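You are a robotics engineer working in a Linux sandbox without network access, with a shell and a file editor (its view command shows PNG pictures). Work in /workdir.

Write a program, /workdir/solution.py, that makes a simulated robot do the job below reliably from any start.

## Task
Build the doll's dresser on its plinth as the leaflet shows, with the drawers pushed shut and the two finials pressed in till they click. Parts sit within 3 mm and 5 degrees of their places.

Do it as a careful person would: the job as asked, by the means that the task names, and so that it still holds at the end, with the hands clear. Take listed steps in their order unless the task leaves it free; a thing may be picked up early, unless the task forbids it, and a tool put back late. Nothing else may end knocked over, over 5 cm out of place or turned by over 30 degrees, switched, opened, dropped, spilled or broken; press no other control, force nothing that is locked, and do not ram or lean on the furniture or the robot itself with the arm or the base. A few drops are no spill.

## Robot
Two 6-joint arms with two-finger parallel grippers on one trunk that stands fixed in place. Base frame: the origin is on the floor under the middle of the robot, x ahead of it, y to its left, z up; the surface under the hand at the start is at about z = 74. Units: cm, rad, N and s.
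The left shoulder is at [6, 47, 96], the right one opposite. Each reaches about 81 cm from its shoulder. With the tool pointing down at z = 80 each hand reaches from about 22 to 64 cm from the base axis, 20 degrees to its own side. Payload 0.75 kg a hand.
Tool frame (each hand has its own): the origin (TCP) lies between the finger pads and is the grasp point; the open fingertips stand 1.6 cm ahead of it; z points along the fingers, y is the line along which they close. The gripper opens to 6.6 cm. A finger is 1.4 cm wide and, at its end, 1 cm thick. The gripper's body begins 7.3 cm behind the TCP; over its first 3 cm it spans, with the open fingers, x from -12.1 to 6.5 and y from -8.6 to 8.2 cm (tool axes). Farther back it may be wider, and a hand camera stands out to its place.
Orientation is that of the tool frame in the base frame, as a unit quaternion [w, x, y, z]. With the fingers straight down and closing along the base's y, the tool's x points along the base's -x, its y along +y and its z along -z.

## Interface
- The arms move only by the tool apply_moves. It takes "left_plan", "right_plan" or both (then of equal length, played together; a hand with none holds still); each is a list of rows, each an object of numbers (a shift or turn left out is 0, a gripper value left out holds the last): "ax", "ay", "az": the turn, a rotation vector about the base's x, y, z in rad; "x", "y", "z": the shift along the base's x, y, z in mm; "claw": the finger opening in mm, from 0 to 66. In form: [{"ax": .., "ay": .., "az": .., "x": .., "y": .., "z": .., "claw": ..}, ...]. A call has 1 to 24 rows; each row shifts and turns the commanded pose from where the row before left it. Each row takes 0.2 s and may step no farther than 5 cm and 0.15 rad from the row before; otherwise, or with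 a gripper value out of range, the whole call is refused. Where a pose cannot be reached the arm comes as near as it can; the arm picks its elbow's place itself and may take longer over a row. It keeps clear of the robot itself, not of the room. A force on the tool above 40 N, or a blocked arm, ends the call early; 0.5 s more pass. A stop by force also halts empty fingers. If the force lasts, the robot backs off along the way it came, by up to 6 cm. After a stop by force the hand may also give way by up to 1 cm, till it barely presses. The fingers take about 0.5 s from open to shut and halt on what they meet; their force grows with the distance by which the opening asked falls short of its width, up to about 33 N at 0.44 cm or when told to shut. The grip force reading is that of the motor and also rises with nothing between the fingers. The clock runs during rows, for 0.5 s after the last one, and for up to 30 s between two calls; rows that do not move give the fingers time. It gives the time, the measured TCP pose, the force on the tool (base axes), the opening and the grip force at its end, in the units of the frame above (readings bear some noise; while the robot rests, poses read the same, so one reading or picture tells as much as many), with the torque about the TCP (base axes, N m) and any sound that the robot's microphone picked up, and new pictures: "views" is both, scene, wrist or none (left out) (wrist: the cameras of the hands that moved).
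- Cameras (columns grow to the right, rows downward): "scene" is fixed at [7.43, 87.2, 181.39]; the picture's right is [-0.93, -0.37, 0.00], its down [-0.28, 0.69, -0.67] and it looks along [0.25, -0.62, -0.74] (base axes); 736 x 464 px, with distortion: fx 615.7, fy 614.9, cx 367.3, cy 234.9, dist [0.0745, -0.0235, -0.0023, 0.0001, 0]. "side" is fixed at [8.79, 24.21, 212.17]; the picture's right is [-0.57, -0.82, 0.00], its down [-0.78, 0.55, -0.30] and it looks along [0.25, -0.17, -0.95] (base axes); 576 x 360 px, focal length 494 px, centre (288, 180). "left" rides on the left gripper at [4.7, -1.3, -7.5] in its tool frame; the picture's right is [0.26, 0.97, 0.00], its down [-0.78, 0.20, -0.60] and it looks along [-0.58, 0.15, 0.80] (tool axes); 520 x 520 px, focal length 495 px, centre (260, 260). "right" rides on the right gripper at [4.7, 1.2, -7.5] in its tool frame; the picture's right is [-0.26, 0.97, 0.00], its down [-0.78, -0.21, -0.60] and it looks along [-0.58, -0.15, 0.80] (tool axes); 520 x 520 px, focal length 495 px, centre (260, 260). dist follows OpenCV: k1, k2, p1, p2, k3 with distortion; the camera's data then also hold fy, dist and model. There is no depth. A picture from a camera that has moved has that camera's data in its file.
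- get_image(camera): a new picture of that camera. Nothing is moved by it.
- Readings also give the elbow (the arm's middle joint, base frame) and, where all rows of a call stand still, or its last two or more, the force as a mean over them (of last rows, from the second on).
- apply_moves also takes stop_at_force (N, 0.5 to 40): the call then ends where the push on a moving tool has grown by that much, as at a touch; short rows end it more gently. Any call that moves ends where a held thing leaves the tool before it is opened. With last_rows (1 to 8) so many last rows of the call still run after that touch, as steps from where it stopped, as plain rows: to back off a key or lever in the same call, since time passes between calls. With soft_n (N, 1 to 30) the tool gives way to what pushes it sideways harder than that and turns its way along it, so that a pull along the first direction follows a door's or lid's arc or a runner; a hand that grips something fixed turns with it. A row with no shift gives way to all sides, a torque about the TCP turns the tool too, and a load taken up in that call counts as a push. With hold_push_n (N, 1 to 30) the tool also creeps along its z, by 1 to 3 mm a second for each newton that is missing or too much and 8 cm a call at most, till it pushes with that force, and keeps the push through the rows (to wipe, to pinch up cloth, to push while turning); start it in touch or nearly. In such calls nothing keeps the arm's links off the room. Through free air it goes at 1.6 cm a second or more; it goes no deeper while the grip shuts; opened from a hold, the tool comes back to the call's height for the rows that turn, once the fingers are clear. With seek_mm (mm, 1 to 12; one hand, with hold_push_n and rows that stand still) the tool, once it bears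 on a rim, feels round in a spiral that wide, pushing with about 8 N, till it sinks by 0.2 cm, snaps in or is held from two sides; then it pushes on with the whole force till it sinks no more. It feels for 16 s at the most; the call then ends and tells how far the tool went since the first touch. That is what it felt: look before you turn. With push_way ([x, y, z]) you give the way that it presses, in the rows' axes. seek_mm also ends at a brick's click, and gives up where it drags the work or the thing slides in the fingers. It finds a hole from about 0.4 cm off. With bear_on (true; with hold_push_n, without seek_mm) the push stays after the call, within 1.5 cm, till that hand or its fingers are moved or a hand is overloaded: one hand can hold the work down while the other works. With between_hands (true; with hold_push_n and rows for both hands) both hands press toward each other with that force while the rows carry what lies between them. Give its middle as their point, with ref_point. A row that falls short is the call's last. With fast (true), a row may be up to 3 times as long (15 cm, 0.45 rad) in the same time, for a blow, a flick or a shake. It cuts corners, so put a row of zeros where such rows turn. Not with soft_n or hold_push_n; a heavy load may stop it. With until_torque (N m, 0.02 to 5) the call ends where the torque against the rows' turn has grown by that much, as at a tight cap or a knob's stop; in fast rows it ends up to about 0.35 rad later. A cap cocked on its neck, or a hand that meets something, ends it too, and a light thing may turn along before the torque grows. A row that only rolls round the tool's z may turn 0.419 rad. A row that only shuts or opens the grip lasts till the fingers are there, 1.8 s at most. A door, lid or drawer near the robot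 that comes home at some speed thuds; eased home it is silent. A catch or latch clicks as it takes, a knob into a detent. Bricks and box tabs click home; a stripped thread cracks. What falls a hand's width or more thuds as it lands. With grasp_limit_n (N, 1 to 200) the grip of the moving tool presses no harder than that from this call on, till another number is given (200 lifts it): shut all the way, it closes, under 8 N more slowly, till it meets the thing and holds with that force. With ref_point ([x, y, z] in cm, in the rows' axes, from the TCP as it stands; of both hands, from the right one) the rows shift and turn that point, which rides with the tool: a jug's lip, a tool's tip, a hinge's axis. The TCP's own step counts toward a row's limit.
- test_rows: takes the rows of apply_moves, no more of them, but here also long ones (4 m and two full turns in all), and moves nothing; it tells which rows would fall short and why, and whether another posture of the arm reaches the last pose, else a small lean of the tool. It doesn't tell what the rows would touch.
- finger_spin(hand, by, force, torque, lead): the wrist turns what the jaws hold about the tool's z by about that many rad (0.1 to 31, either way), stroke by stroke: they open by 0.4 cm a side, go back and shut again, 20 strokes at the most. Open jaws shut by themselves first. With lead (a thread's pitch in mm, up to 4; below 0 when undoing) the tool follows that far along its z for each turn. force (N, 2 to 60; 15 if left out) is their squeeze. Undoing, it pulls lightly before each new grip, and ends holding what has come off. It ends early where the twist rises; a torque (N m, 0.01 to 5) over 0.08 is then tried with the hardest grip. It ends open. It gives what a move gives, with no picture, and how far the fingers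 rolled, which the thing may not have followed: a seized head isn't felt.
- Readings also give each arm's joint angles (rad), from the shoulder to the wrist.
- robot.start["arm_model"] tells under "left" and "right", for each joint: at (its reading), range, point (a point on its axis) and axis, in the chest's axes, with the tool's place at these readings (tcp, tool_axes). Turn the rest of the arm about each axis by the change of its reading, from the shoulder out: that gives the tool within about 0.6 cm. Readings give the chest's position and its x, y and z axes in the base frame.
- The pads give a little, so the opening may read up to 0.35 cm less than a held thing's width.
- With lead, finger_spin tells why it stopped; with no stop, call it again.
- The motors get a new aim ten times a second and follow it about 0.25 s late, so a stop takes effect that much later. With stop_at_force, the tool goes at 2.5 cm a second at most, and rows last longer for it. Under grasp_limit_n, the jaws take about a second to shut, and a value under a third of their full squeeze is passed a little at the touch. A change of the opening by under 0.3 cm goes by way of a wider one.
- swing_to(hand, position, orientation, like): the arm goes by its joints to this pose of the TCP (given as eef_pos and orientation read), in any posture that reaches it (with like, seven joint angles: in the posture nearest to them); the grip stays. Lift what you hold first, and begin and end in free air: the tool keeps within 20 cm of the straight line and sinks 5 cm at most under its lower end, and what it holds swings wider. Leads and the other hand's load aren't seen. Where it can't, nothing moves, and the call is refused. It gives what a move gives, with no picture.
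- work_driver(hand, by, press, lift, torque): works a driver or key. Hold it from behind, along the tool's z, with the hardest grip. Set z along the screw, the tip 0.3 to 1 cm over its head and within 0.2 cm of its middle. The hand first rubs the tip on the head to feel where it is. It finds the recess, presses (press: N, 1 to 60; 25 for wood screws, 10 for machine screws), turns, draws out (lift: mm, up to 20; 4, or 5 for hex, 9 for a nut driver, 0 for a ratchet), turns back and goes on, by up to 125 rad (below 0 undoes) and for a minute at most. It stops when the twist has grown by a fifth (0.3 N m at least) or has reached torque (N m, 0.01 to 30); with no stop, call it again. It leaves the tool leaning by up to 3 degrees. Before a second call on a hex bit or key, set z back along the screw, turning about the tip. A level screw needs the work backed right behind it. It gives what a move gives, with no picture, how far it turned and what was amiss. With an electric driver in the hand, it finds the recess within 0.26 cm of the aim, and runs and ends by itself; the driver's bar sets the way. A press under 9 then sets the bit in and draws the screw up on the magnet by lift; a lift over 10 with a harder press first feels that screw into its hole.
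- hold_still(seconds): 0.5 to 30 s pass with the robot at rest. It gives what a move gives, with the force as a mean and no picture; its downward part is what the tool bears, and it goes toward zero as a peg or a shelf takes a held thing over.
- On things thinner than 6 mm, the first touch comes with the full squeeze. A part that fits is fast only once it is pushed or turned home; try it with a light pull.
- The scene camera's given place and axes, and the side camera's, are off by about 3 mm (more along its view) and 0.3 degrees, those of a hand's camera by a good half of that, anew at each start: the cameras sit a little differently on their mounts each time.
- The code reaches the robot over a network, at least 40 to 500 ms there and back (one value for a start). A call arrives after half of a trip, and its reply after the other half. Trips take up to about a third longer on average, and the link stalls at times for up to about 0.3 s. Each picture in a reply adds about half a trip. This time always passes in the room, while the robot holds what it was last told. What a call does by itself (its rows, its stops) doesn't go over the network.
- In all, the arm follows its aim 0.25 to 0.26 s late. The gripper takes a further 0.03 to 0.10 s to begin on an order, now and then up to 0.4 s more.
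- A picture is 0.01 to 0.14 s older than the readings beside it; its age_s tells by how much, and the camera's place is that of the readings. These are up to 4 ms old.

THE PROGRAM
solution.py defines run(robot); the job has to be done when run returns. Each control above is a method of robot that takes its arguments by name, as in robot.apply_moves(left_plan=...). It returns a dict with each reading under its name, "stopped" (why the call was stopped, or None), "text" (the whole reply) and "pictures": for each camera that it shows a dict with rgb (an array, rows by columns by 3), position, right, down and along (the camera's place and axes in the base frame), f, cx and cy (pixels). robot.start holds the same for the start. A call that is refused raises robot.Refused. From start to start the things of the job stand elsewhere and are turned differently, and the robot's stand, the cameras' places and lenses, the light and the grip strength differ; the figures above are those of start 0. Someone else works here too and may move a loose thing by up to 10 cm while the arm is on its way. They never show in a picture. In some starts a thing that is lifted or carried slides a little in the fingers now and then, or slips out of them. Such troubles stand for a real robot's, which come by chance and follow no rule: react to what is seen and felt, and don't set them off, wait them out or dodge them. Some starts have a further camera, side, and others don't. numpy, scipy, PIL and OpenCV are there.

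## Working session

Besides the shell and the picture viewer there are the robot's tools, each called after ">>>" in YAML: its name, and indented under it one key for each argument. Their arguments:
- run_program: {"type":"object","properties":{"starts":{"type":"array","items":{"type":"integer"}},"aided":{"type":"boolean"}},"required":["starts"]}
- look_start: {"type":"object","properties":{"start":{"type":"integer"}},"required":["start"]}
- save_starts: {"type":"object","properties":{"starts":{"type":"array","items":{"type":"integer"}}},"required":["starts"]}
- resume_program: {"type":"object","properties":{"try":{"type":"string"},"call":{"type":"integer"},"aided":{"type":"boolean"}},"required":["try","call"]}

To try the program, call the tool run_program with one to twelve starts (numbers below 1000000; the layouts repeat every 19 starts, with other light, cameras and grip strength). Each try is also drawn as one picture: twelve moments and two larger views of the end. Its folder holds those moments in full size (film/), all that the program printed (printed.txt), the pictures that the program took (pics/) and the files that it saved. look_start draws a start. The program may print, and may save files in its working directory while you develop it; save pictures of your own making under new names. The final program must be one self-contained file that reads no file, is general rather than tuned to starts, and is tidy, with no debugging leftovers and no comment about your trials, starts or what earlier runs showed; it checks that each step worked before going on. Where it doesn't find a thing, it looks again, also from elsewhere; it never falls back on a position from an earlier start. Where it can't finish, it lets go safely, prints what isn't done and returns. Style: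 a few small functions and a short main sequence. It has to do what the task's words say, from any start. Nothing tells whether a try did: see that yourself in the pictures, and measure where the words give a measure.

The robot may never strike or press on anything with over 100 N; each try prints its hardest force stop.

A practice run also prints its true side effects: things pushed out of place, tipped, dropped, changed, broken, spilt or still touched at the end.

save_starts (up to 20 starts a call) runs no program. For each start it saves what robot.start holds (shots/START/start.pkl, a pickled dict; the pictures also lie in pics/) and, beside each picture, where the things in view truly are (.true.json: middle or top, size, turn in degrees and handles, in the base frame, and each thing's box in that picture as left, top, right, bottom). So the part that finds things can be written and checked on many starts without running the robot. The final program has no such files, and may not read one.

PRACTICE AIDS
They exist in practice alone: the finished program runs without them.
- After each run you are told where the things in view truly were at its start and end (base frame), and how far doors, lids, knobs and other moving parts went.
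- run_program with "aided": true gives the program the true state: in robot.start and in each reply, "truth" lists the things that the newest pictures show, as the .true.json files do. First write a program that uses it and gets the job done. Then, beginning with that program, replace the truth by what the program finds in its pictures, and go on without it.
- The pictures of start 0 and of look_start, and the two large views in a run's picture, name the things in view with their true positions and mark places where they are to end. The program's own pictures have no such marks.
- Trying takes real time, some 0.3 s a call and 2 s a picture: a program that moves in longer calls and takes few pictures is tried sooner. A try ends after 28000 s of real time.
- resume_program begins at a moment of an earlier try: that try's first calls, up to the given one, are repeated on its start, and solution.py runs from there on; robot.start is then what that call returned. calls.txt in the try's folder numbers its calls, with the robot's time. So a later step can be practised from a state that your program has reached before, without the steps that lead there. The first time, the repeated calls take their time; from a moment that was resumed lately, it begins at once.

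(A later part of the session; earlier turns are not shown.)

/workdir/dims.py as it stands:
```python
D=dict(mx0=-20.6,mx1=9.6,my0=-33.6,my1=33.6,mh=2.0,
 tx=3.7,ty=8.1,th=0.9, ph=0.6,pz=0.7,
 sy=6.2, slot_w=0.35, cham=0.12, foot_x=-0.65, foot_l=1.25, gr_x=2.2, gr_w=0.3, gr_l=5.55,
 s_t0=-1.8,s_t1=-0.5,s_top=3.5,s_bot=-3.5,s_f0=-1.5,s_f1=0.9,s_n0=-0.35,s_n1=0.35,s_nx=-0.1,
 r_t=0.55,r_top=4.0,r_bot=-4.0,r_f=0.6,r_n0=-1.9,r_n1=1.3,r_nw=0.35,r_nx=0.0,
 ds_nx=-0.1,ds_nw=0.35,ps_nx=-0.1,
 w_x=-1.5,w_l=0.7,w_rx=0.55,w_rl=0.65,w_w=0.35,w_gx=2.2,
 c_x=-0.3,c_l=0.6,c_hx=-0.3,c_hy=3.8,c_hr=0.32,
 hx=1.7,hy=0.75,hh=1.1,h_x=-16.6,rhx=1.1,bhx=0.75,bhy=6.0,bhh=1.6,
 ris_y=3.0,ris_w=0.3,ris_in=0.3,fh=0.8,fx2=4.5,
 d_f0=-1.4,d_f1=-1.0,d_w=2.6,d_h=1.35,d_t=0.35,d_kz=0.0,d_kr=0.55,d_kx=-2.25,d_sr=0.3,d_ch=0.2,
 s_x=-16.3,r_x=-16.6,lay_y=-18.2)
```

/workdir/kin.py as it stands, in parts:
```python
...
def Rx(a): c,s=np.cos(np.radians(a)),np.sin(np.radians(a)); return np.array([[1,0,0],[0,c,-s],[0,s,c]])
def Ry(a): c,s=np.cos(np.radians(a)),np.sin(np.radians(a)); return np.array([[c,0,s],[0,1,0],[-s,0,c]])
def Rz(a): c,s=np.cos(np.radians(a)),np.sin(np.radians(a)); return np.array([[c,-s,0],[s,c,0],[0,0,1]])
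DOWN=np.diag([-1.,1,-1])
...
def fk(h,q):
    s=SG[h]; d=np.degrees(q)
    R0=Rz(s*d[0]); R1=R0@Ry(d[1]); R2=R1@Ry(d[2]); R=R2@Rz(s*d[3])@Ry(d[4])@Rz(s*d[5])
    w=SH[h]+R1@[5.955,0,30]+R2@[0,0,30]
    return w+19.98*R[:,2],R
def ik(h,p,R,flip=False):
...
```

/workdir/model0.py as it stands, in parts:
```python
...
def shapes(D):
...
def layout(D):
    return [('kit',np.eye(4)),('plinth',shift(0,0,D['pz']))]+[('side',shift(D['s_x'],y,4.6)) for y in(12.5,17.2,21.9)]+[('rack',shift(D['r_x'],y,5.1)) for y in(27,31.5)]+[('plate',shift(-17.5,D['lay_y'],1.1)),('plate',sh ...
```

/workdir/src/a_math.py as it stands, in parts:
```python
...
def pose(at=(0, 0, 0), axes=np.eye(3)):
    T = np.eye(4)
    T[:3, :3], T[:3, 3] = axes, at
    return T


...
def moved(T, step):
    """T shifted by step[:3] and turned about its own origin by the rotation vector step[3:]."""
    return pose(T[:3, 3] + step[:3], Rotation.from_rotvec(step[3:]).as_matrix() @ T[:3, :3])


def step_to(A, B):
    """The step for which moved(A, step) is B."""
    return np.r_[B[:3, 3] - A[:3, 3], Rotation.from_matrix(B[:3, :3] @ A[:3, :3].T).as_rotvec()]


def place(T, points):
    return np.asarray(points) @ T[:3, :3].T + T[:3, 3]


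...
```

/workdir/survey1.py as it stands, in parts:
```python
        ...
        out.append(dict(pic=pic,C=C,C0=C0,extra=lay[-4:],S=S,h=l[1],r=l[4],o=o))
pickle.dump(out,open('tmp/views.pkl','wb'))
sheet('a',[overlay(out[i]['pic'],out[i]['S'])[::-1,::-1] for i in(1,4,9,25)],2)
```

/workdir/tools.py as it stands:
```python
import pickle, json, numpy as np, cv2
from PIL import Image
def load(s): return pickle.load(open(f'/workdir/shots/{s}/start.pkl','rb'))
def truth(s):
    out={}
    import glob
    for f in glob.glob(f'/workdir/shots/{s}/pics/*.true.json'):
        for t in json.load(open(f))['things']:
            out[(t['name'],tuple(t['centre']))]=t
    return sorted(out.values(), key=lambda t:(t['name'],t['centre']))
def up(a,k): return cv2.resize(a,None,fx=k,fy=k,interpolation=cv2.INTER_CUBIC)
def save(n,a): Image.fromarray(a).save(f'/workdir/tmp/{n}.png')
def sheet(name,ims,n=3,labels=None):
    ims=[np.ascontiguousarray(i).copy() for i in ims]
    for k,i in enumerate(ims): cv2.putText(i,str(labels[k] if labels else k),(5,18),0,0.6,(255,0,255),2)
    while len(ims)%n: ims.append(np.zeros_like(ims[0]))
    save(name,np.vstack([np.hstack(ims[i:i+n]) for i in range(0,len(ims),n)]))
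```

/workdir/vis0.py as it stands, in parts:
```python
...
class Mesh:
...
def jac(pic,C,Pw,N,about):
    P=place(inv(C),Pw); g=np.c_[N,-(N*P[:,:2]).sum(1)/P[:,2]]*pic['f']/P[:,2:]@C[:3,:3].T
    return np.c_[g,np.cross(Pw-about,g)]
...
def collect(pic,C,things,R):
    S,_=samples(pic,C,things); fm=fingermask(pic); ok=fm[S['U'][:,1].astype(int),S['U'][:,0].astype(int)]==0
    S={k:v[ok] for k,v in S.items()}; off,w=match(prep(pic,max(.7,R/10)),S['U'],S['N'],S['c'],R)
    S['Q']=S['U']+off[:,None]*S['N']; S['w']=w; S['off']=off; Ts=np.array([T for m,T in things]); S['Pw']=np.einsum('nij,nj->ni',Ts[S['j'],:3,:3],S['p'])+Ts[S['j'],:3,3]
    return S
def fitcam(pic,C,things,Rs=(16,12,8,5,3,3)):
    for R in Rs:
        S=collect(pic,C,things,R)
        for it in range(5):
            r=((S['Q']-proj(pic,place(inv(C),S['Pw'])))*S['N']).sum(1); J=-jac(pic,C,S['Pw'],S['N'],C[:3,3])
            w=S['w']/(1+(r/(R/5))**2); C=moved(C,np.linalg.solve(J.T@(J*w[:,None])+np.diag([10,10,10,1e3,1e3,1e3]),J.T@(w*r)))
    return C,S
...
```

View /workdir/tmp/a.png

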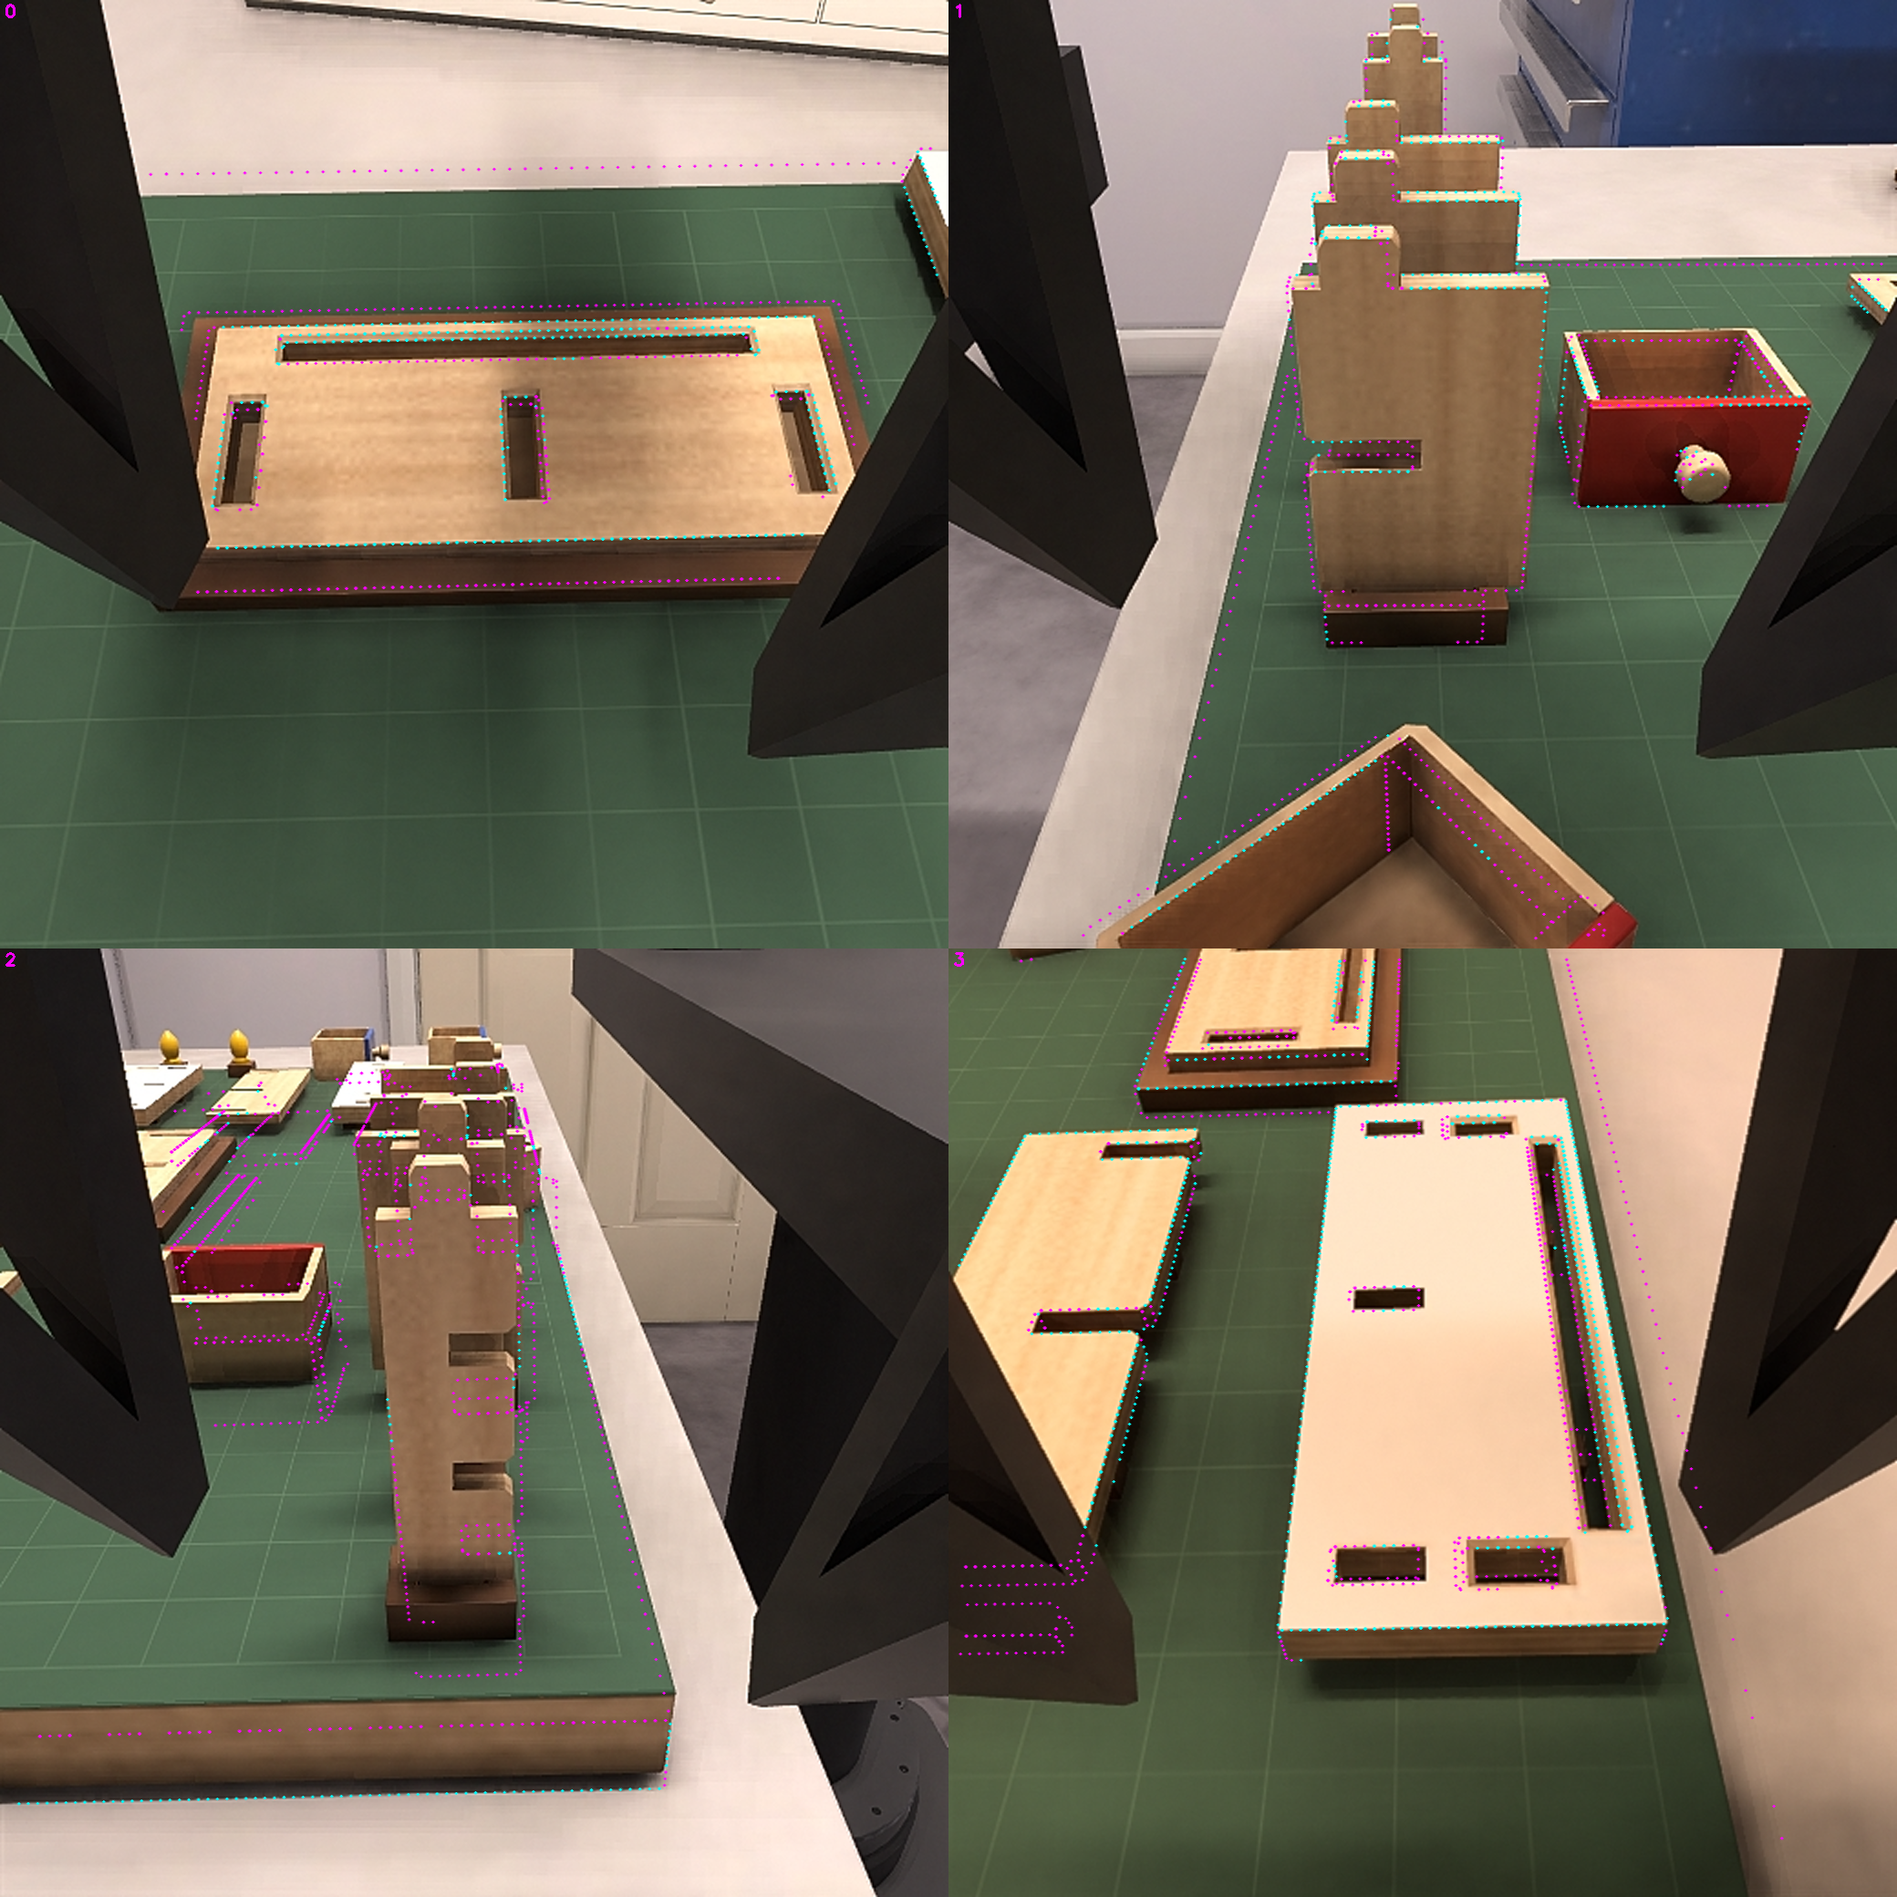

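```bash
cd /workdir; cat > ba.py <<'E'
from vis0 import *; from tools import *; import dims, sys, kin
np.set_printoptions(precision=2,suppress=True,linewidth=150)
import os
V=pickle.load(open('tmp/views.pkl','rb'))
D=dict(dims.D); 
if os.path.exists('tmp/D.json'): D.update(json.load(open('tmp/D.json')))
FIX={'ph'}
def build(D): return {k:Mesh(F) for k,F in shapes(D).items()},layout(D)
def qof(v): return np.delete(v['r'][v['h']+'_joint angles'],2)
def regress():
    for h in('left','right'):
        W=[v for v in V if v['h']==h]; A=[];B=[]
        for v in W:
            q=qof(v); T=lambda q:pose(kin.fk(h,q)[0]-v['o'],kin.fk(h,q)[1]); m=inv(T(q))@v['C0']
            J=np.array([step_to(v['C0'],T(q+1e-5*e)@m)/1e-5 for e in np.eye(6)]).T; v['J']=J
            A.append(J*np.array([1,1,1,30,30,30])[:,None]); B.append(step_to(v['C0'],v['C'])*[1,1,1,30,30,30])
        w=np.ones(len(W))
        for it in range(10):
            x=np.linalg.lstsq(np.vstack([a*k for a,k in zip(A,w)]),np.concatenate([b*k for b,k in zip(B,w)]),rcond=None)[0]
            r=np.array([norm(b-a@x) for a,b in zip(A,B)]); w=1/(1+(r/.5)**2)
        print(h,np.degrees(x),r)
        for v,k in zip(W,r): v['Cp']=moved(v['C0'],v['J']@x); v['bad']=k>.9
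if sys.argv[1]=='reinit':
    regress(); M,lay=build(D)
    for v in V:
        th=[(M[n],T) for n,T in lay+v['extra']]
        if v['bad']: v['C'],_=fitcam(v['pic'],v['Cp'],th)
for R in map(int,sys.argv[2:]):
    M,lay=build(D); keys=[k for k in D if k not in FIX]
    def verts(M,lay): return [(place(T,M[n].a),place(T,M[n].b)) for n,T in lay]+[(M['red'].a,M['red'].b)]
    V0=verts(M,lay); dV=[]
    for k in keys:
        V1=verts(*build(dict(D,**{k:D[k]+1e-4}))); dV.append([((a1-a0)/1e-4,(b1-b0)/1e-4) for (a0,b0),(a1,b1) in zip(V0,V1)])
    dA=[np.array([d[j][0] for d in dV]) for j in range(len(V0))]; dB=[np.array([d[j][1] for d in dV]) for j in range(len(V0))]
    nk=len(keys); starts=sorted({v['o'] for v in V}); n=nk+6*len(V)+12*len(starts); Js=[];rs=[];ws=[]
    for i,v in enumerate(V):
        th=[(M[n_],T) for n_,T in lay+v['extra']]; S=v['S']=collect(v['pic'],v['C'],th,R); J=np.zeros((len(S['w']),n),np.float32)
        g=jac(v['pic'],v['C'],S['Pw'],S['N'],v['C'][:3,3]); J[:,nk+6*i:nk+6*i+6]=-g
        for j in np.unique(S['j']):
            s=S['j']==j; jj=min(j,len(lay)); t=S['t'][s][None,:,None]; dP=dA[jj][:,S['e'][s]]*(1-t)+dB[jj][:,S['e'][s]]*t
            if j>=len(lay):
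                T=th[j][1]; dP=dP@T[:3,:3].T; c=nk+6*len(V)+12*starts.index(v['o'])+3*(j-len(lay))
                J[s,c:c+3]=jac(v['pic'],v['C'],S['Pw'][s],S['N'][s],T[:3,3])[:,[0,1,5]]
            J[s,:nk]=np.einsum('kni,ni->nk',dP,g[s,:3])
        Js.append(J); rs.append(S['off']); ws.append(S['w'])
    J=np.vstack(Js); r=np.concatenate(rs); w0=np.concatenate(ws); x=np.zeros(n); P=np.r_[np.full(nk,30.),np.tile([10,10,10,1e3,1e3,1e3],len(V)),np.tile([3e3,3e3,1e4],4*len(starts))]
    for k in('s_x','r_x','lay_y'): P[keys.index(k)]=1e4
    for it in range(8):
        w=w0/(1+((r-J@x)/(R/3 if it<3 else R/5))**2); x=np.linalg.solve((J.T@(J*w[:,None].astype(np.float32)))+np.diag(P),J.T@(w*r))
    for k,d in zip(keys,x): D[k]+=float(d)
    for i,v in enumerate(V):
        v['C']=moved(v['C'],x[nk+6*i:nk+6*i+6]); c=nk+6*len(V)+12*starts.index(v['o'])
        v['extra']=[(nm,moved(T,np.array([x[c+3*j],x[c+3*j+1],0,0,0,x[c+3*j+2]]))) for j,(nm,T) in enumerate(v['extra'])]
    print(R,np.mean(abs(r)<1).round(3),np.median(abs(r)).round(2))
print([round(float(np.mean(abs(v['S']['off'])<1)),2) for v in V]); regress()
print({k:round(v,3) for k,v in D.items()})
json.dump(D,open('tmp/D.json','w')); pickle.dump(V,open('tmp/views.pkl','wb'))
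E
sed -i 's/s_x=-16.3,/px=2.9,py=7.3,s_x=-16.3,/; s/mx1=9.6/mx1=8.6/; s/hx=1.7,hy=0.75,hh=1.1,h_x=-16.6/hx=1.9,hy=0.9,hh=1.1,h_x=-16.4/; s/w_rx=0.55/w_rx=0.8/' dims.py; time python3 ba.py reinit 12 10 8 6 6
```

```text
left [ 0.4  -0.78  0.98 -0.02 -1.63 -1.12] [0.32 0.18 0.33 2.89 0.73 0.63 0.83 0.61 0.57 1.66 0.25 2.39 0.46 0.95 1.32 1.63 0.99 0.63]
right [ 1.3   0.27 -0.68 -4.09  1.    2.95] [0.36 0.6  0.18 0.33 0.62 0.57 0.39 0.3  0.41 2.67 2.13]
12 0.443 1.32
10 0.659 0.54
8 0.733 0.44
6 0.771 0.41
6 0.774 0.39
[0.88, 0.91, 0.87, 0.87, 0.81, 0.76, 0.76, 0.8, 0.84, 0.79, 0.75, 0.69, 0.7, 0.75, 0.94, 0.67, 0.79, 0.95, 0.8, 0.8, 0.78, 0.68, 0.73, 0.73, 0.74, 0.75, 0.62, 0.73, 0.78]
left [ 0.6  -0.91  0.88 -0.39 -1.39 -0.64] [0.21 0.21 0.23 0.23 0.32 0.43 0.2  0.57 0.26 0.63 0.61 0.56 0.53 0.27 0.35 0.8  0.6  0.25]
right [ 1.2   0.48 -1.09 -3.99  1.53  2.81] [0.18 0.21 0.22 0.15 0.2  0.16 0.32 0.23 0.33 0.23 0.27]
{'mx0': -20.972, 'mx1': 8.962, 'my0': -34.02, 'my1': 34.025, 'mh': 2.95, 'tx': 3.763, 'ty': 7.947, 'th': 0.788, 'ph': 0.6, 'pz': 0.774, 'sy': 6.198, 'slot_w': 0.304, 'cham': 0.012, 'foot_x': -0.572, 'foot_l': 1.341, 'gr_x': 2.166, 'gr_w': 0.291, 'gr_l': 5.529, 's_t0': -1.77, 's_t1': -0.308, 's_top': 3.507, 's_bot': -3.425, 's_f0': -1.43, 's_f1': 0.353, 's_n0': -0.335, 's_n1': 0.383, 's_nx': 0.005, 'r_t': 0.537, 'r_top': 4.009, 'r_bot': -4.557, 'r_f': 0.352, 'r_n0': -1.568, 'r_n1': 1.534, 'r_nw': 0.333, 'r_nx': 0.002, 'ds_nx': -0.063, 'ds_nw': 0.328, 'ps_nx': -0.028, 'w_x': -1.384, 'w_l': 0.709, 'w_rx': 0.741, 'w_rl': 0.737, 'w_w': 0.307, 'w_gx': 2.173, 'c_x': -0.016, 'c_l': 0.51, 'c_hx': -0.01, 'c_hy': 3.994, 'c_hr': 0.327, 'hx': 1.959, 'hy': 0.95, 'hh': 1.088, 'h_x': -16.506, 'rhx': 1.351, 'bhx': 0.87, 'bhy': 6.131, 'bhh': 2.172, 'ris_y': 3.206, 'ris_w': 0.396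, 'ris_in': 0.017, 'fh': 0.992, 'fx2': 4.411, 'd_f0': -1.591, 'd_f1': -1.21, 'd_w': 2.737, 'd_h': 1.502, 'd_t': 0.3, 'd_kz': -0.051, 'd_kr': 0.659, 'd_kx': -2.274, 'd_sr': 0.436, 'd_ch': 0.086, 'px': 2.916, 'py': 7.131, 's_x': -16.358, 'r_x': -16.6, 'lay_y': -18.236}
real	1m9.680s
user	0m55.334s
sys	0m19.673s
```

```bash
cd /workdir; cat >> tools.py <<'E'
def rectify(pic,C,o,u,v,ur,vr,k=100):
    """plane point o + a u + b v ; a to the right, b upward; ticks each 0.5 cm"""
    a=np.arange(ur[0],ur[1],1/k); b=np.arange(vr[1],vr[0],-1/k)
    P=np.array(o,float)+a[None,:,None]*np.array(u,float)+b[:,None,None]*np.array(v,float)
    P=(P-C[:3,3])@C[:3,:3]; U=(P[...,:2]/P[...,2:]*pic['f']+[pic['cx']-.5,pic['cy']-.5]).astype(np.float32)
    im=cv2.remap(pic['rgb'],U[...,0],U[...,1],cv2.INTER_CUBIC)
    for x in np.arange(np.ceil(ur[0]*2)/2,ur[1],.5):
        for y in np.arange(np.ceil(vr[0]*2)/2,vr[1],.5):
            cv2.drawMarker(im,(int(round((x-ur[0])*k)),int(round((vr[1]-y)*k))),(0,0,255) if (x%1==0 and y%1==0) else (0,200,255),cv2.MARKER_CROSS,9 if x or y else 25)
    return im
def hcat(ims):
    H=max(i.shape[0] for i in ims); return np.hstack([np.pad(i,((0,H-i.shape[0]),(0,6),(0,0))) for i in ims])
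E
python3 -c "
from tools import *
V=pickle.load(open('tmp/views.pkl','rb'))
R=lambda i,*a,**k:rectify(V[i]['pic'],V[i]['C'],*a,**k)
save('a',hcat([R(4,(-16.35,12.2,4.6),(1,0,0),(0,0,1),(-2.6,2.6),(-4.8,4.8),90),R(9,(-16.6,31.8,5.1),(1,0,0),(0,0,1),(-1.6,1.6),(-5.2,5.2),90),R(2,(0,0,1.4),(1,0,0),(0,1,0),(-3.2,3.2),(-1,8.5),90),R(25,(5.2,-18.2,1.8),(1,0,0),(0,1,0),(-3.2,3.2),(-8,1),90)]))
"
```

```text
(no output)
```

View /workdir/tmp/a.png

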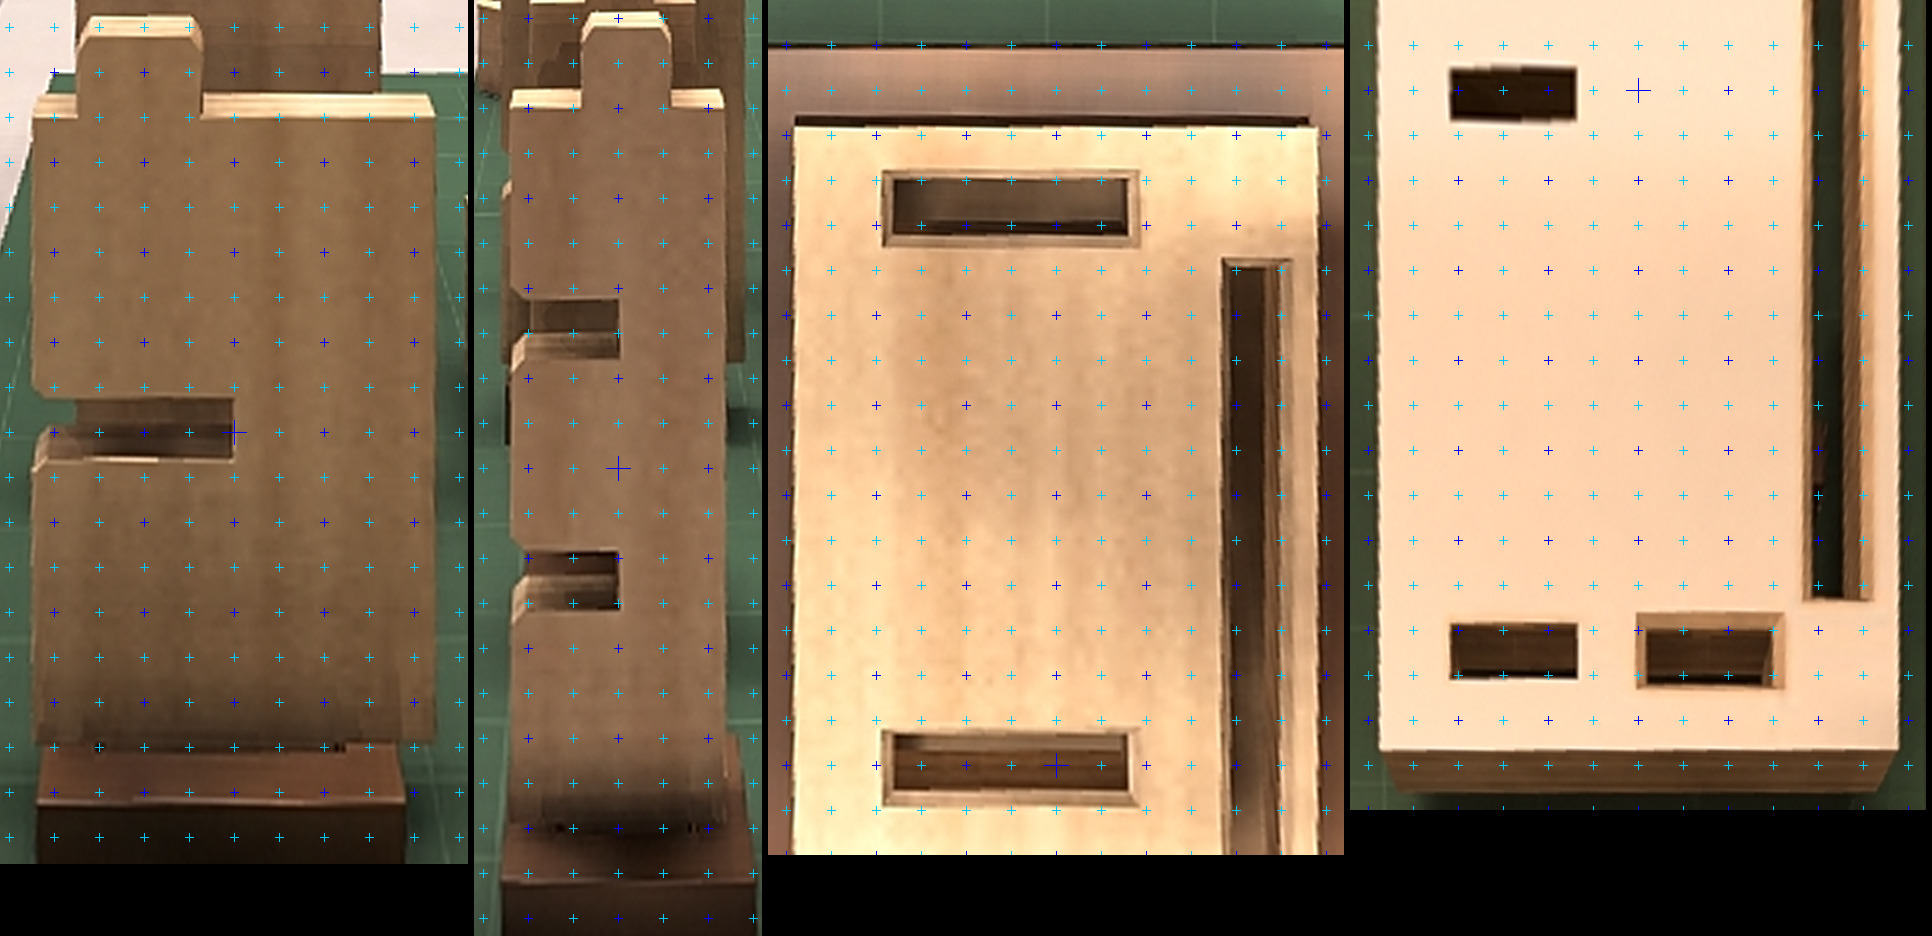

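```bash
cd /workdir; (cat kin.py; cat <<'E'
import pickle
def quat(R): return Rot.from_matrix(R).as_quat()[[3,0,1,2]].tolist()
def run(robot):
    log=[]; cmd={}; rng=np.random.default_rng(0)
    def swing(h,p,R):
        q=ik(h,p,R); assert q is not None
        r=robot.swing_to(hand=h,position=list(map(float,p)),orientation=quat(R),like=np.insert(q,2,0).tolist()); cmd[h]=(np.array(p,float),R); log.append(('swing',h,*cmd[h],r))
    def go(h,p,R,views='none',claw=None,tag='',wait=1,n=None):
        p0,R0=cmd[h]; d=np.array(p)-p0; w=Rot.from_matrix(R@R0.T).as_rotvec()
        n=n or int(max(np.linalg.norm(d)/3,np.linalg.norm(w)/.12))+1
        rows=[dict(x=d[0]*10/n,y=d[1]*10/n,z=d[2]*10/n,ax=w[0]/n,ay=w[1]/n,az=w[2]/n) for i in range(n)]+[{'x':0}]*wait
        if claw is not None: rows=[dict(r,claw=claw) for r in rows]
        r=robot.apply_moves(**{h+'_plan':rows},views=views)
        cmd[h]=(np.array(p,float),R); log.append((tag,h,p,R,r))
        if r['stopped'] or 'reach' in r['text'] or 'itself' in r['text']: print(tag,r['text'])
        return r
    swing('right',[30,-30,105],DOWN)
    h='left'; p0=np.array([46,17.5,88.]); R0=Ry(-12)@DOWN
    swing(h,p0,R0); q0=ik(h,p0,R0)
    for c in (66,50,35,20,6,0,66): go(h,p0,R0,'wrist',claw=c,tag='claw',wait=4)
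    for j in range(6):
        for k in (1,2,3,4,5,6,5,4,3,2,1,0,-1,-2,-3,-4,-5,-6,-4,-2,0):
            q=q0.copy(); q[j]+=k*0.006
            go(h,*fk(h,q),views='wrist' if k in(6,0,-6) else 'none',tag=f'j{j}')
    for i in range(6): go(h,*cmd[h],tag='wait',wait=5)
    for i in range(25):
        q=q0+rng.normal(size=6)*[.03,.03,.04,.1,.1,.1]; p,R=fk(h,q)
        if p[2]>86 and q[2]>.4: go(h,p,R,'wrist',tag='rand')
    for i in range(40):
        q=q0+rng.normal(size=6)*.012; go(h,*fk(h,q),tag='small')
    # gripper seen from the other hand
    swing('left',[38,12,100],Rz(-45)@Ry(-45)@DOWN)
    swing('right',[36,-10,98],Rz(80)@Ry(-50)@DOWN)
    for c in (66,6):
        for R in (DOWN,Rz(-90)@DOWN,Rz(90)@DOWN,Rz(-45)@DOWN,Rx(-45)@Rz(-90)@DOWN):
            swing('left',[38,17,93],R)
            go('left',*cmd['left'],claw=c,tag='pose',wait=4,views='wrist'); log.append(('seen','right',None,None,robot.get_image(camera='right')))
    pickle.dump(log,open('log.pkl','wb'))
E
) > solution.py
```

```text
(no output)
```

>>> run_program:
  starts: [4]

```text
start 4: the program ran to its end; ended at 298 s after 235 calls; force stops 0; side effects: none; picture: runs/005_start4/film.png
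truly, at the start (base frame, cm): cupboard side middle [32.7, 30.0, 81.1], turned -90.0 degrees; cupboard side middle [32.7, 34.7, 81.1], turned -90.0 degrees; cupboard side middle [32.7, 39.4, 81.1], turned -90.0 degrees; drawer shelf middle [45.5, -0.7, 77.6], turned -90.0 degrees; dresser worktop middle [54.2, -0.7, 77.8], turned -90.0 degrees; back panel middle [55.8, 43.0, 85.0], turned -90.0 degrees; red doll drawer middle [32.1, 20.6, 78.0], turned 40.0 degrees; red doll drawer middle [39.6, 35.6, 78.0], turned 0.0 degrees; blue doll drawer middle [40.5, -13.3, 78.0], turned -90.0 degrees; blue doll drawer middle [31.5, -13.3, 78.0], turned -90.0 degrees; rack side middle [32.4, 44.5, 81.6], turned -90.0 degrees; rack side middle [32.4, 49.0, 81.6], turned -90.0 degrees; plate shelf middle [31.5, -0.7, 77.6], turned -90.0 degrees; plate shelf middle [49.9, 39.0, 77.6], turned -90.0 degrees; cornice middle [38.0, -0.7, 77.8], turned -90.0 degrees; finial middle [49.5, -13.3, 78.3], turned -90.0 degrees
truly, at the end (base frame, cm): cupboard side middle [32.7, 30.0, 81.1], turned -90.0 degrees; cupboard side middle [32.7, 34.7, 81.1], turned -90.0 degrees; cupboard side middle [32.7, 39.4, 81.1], turned -90.0 degrees; drawer shelf middle [45.5, -0.7, 77.6], turned -90.0 degrees; dresser worktop middle [54.2, -0.7, 77.8], turned -90.0 degrees; back panel middle [55.8, 43.0, 85.0], turned -90.0 degrees; red doll drawer middle [32.1, 20.6, 78.0], turned 40.0 degrees; red doll drawer middle [39.6, 35.6, 78.0], turned 0.0 degrees; blue doll drawer middle [40.5, -13.3, 78.0], turned -90.0 degrees; blue doll drawer middle [31.5, -13.3, 78.0], turned -90.0 degrees; rack side middle [32.4, 44.5, 81.6], turned -90.0 degrees; rack side middle [32.4, 49.0, 81.6], turned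 -90.0 degrees; plate shelf middle [31.5, -0.7, 77.6], turned -90.0 degrees; plate shelf middle [49.9, 39.0, 77.6], turned -90.0 degrees; cornice middle [38.0, -0.7, 77.8], turned -90.0 degrees; finial middle [49.5, -13.3, 78.3], turned -90.0 degrees
```

```bash
cd /workdir; cat runs/005_start4/printed.txt | head; cat > an1.py <<'E'
from tools import *; import kin
np.set_printoptions(precision=1,suppress=True,linewidth=170)
L=pickle.load(open('runs/005_start4/log.pkl','rb'))
import matplotlib; matplotlib.use('Agg'); import matplotlib.pyplot as plt
E
python3 -c "import matplotlib" ; python3 - <<'E'
from tools import *; import kin
from scipy.spatial.transform import Rotation as Rot
np.set_printoptions(precision=1,suppress=True,linewidth=170)
L=pickle.load(open('runs/005_start4/log.pkl','rb'))
def Jac(h,q):
    p,R=kin.fk(h,q); J=[]
    for e in np.eye(6):
        p1,R1=kin.fk(h,q+1e-6*e); J.append(np.r_[(p1-p)/100,Rot.from_matrix(R1@R.T).as_rotvec()]/1e-6)
    return np.array(J).T
E=[];T=[]
q0=None
for tag,h,p,R,r in L:
    if h!='left' or p is None: continue
    qc=kin.ik(h,p,R); q=np.delete(r[h+'_joint angles'],2); tau=Jac(h,q).T@np.r_[r[h+'_ft_force'],r[h+'_torque']]
    if q0 is None: q0=qc; print(q0)
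    E.append(qc-q);T.append(tau)
    if tag in('j0','j1','j3','wait'): print(tag,(qc-q0)*1000,(q-q0)*1000,np.round(tau,2).tolist()) if tag=='wait' else print(tag,round(((qc-q0)*1000)[int(tag[1])]),np.round((q-q0)*1000).astype(int).tolist(),round(tau[int(tag[1])],2),end=' | ')
E=np.array(E);T=np.array(T)
print()
for j in range(6):
    c=np.polyfit(E[:,j],T[:,j],1); print(j,np.round(c,2).tolist(),round(np.std(T[:,j]-np.polyval(c,E[:,j])),3),np.percentile(E[:,j]*1000,[2,10,50,90,98]))
E
```

```text
[ 0.7  0.5  1.5 -0.2  1.   0.8]
j0 6 [2, 12, 8, 4, -1, 1] 0.12 | j0 12 [2, 12, 8, 5, -1, 1] -0.5 | j0 18 [13, 12, 8, 2, -1, 1] -0.38 | j0 24 [18, 12, 8, 4, 1, 1] -0.64 | j0 30 [25, 12, 8, 0, 4, 1] 0.1 | j0 36 [30, 12, 8, 0, 8, 3] -0.47 | j0 30 [30, 14, 8, 0, 8, -2] 0.18 | j0 24 [30, 14, 8, 0, 2, 1] 0.41 | j0 18 [21, 14, 8, 2, 4, -4] 0.26 | j0 12 [20, 14, 8, -2, 4, -2] 0.47 | j0 6 [9, 14, 8, 4, 1, -2] 0.15 | j0 0 [4, 14, 8, 5, 1, -2] 0.29 | j0 -6 [0, 14, 8, 0, -1, -2] 1.02 | j0 -12 [-7, 14, 8, 2, 2, -2] -0.14 | j0 -18 [-14, 14, 8, 4, 4, -2] -0.07 | j0 -24 [-15, 14, 7, 0, 4, -2] 0.25 | j0 -30 [-26, 14, 7, 5, 2, -2] 0.11 | j0 -36 [-29, 14, 8, 2, 2, -2] 0.4 | j0 -24 [-29, 14, 8, 4, 6, -1] -0.61 | j0 -12 [-15, 14, 8, 2, 8, -1] -0.95 | j0 0 [-7, 14, 8, 2, 1, -1] -0.1 | j1 6 [-5, 14, 8, 4, 2, -2] -0.59 | j1 12 [-5, 18, 8, 4, -1, -2] -1.2 | j1 18 [-5, 21, 8, 4, -3, -2] -1.61 | j1 24 [-5, 32, 8, 4, 6, -2] -0.67 | j1 30 [-5, 39, 8, 4, 1, -1] -1.15 | j1 36 [-3, 44, 8, 2, 1, -1] -0.68 | j1 30 [-3, 44, 8, 2, 8, -1] 0.41 | j1 24 [-3, 44, 8, 2, 4, -1] 0.33 | j1 18 [-3, 44, 8, 2, 9, -2] 1.82 | j1 12 [-1, 42, 7, 0, 1, 3] 0.75 | j1 6 [-1, 42, 7, 0, 6, 3] 1.98 | j1 0 [-1, 35, 7, 2, 6, -1] 1.96 | j1 -6 [-1, 30, 7, 2, 6, -1] 1.96 | j1 -12 [-1, 26, 7, 2, 8, -1] 2.13 | j1 -18 [-1, 16, 7, 2, 8, -1] 1.08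 | j1 -24 [-1, 9, 7, 2, 6, -1] 0.89 | j1 -30 [-1, 0, 7, 2, 1, 1] -0.12 | j1 -36 [-1, -2, 7, 2, 6, 1] 1.06 | j1 -24 [-1, -2, 7, 2, 4, 1] 0.15 | j1 -12 [-1, -2, 7, 4, 4, 1] -0.72 | j1 0 [-1, 4, 7, 2, -1, 1] -1.96 | j3 6 [0, 12, 8, 0, 1, -1] -0.35 | j3 12 [0, 12, 8, 14, 2, -4] 0.1 | j3 18 [0, 12, 8, 18, 1, 1] -0.09 | j3 24 [0, 12, 8, 21, 1, 1] -0.12 | j3 30 [0, 12, 8, 33, 1, -4] -0.01 | j3 36 [0, 12, 8, 33, 4, 3] -0.07 | j3 30 [0, 12, 8, 33, 1, 1] 0.15 | j3 24 [0, 12, 8, 30, 1, -2] 0.02 | j3 18 [0, 12, 10, 21, -1, -2] 0.02 | j3 12 [0, 12, 10, 16, -1, -2] -0.05 | j3 6 [0, 12, 10, 11, -1, -2] -0.08 | j3 0 [0, 12, 10, 5, -3, -2] -0.05 | j3 -6 [0, 12, 10, -2, -3, -2] -0.01 | j3 -12 [0, 12, 10, -7, -5, -2] -0.08 | j3 -18 [0, 12, 10, -16, 4, -2] 0.16 | j3 -24 [0, 14, 10, -21, 6, -2] 0.19 | j3 -30 [0, 14, 10, -24, 6, -2] 0.16 | j3 -36 [0, 14, 8, -28, 8, -2] 0.02 | j3 -24 [0, 14, 8, -23, 2, -2] -0.01 | j3 -12 [0, 14, 8, -19, -1, 3] -0.39 | j3 0 [0, 14, 10, -3, -3, 1] -0.22 | wait [ 0. -0.  0. -0.  0.  0.] [ 0.4 14.   9.7  1.8 -1.5 -4.5] [-0.22, -0.12, -0.91, -0.18, -0.52, -0.07]
wait [ 0. -0.  0. -0.  0.  0.] [ 0.4 14.  11.7  1.8 -1.5 -4.5] [0.03, 0.01, -0.53, -0.07, -0.32, -0.09]
wait [ 0. -0.  0. -0.  0.  0.] [ 0.4 14.  11.7  1.8 -1.5 -4.5] [-0.66, -0.1, -0.33, -0.19, -0.11, -0.02]
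wait [ 0. -0.  0. -0.  0.  0.] [ 0.4 14.  11.7  1.8 -1.5 -4.5] [-0.04, -0.35, -0.31, -0.01, -0.04, -0.03]
wait [ 0. -0.  0. -0.  0.  0.] [ 0.4 14.  11.7  1.8 -1.5 -4.5] [0.14, 0.42, 0.26, 0.03, 0.04, -0.04]
wait [ 0. -0.  0. -0.  0.  0.] [ 0.4 14.  11.7  1.8 -1.5 -4.5] [0.01, 0.24, 0.06, 0.0, -0.0, -0.05]

0 [-55.92, -0.12] 0.345 [-8.9 -6.4 -0.4  4.2  6.1]
1 [-65.05, -0.84] 0.82 [-34.3 -27.9 -14.   -7.1  -2.4]
2 [-211.14, -2.0] 1.338 [-24.7 -18.9  -9.7  -6.7   1. ]
3 [-0.8, 0.0] 0.165 [-7.1 -4.5 -1.8  3.2  7.9]
4 [-49.05, 0.04] 1.087 [-8.5 -6.1 -0.8  3.1  5.5]
5 [-7.54, -0.0] 0.067 [-10.9  -5.6   1.5   4.5   7.9]Traceback (most recent call last):
  File "<string>", line 1, in <module>
    import matplotlib
ModuleNotFoundError: No module named 'matplotlib'
```

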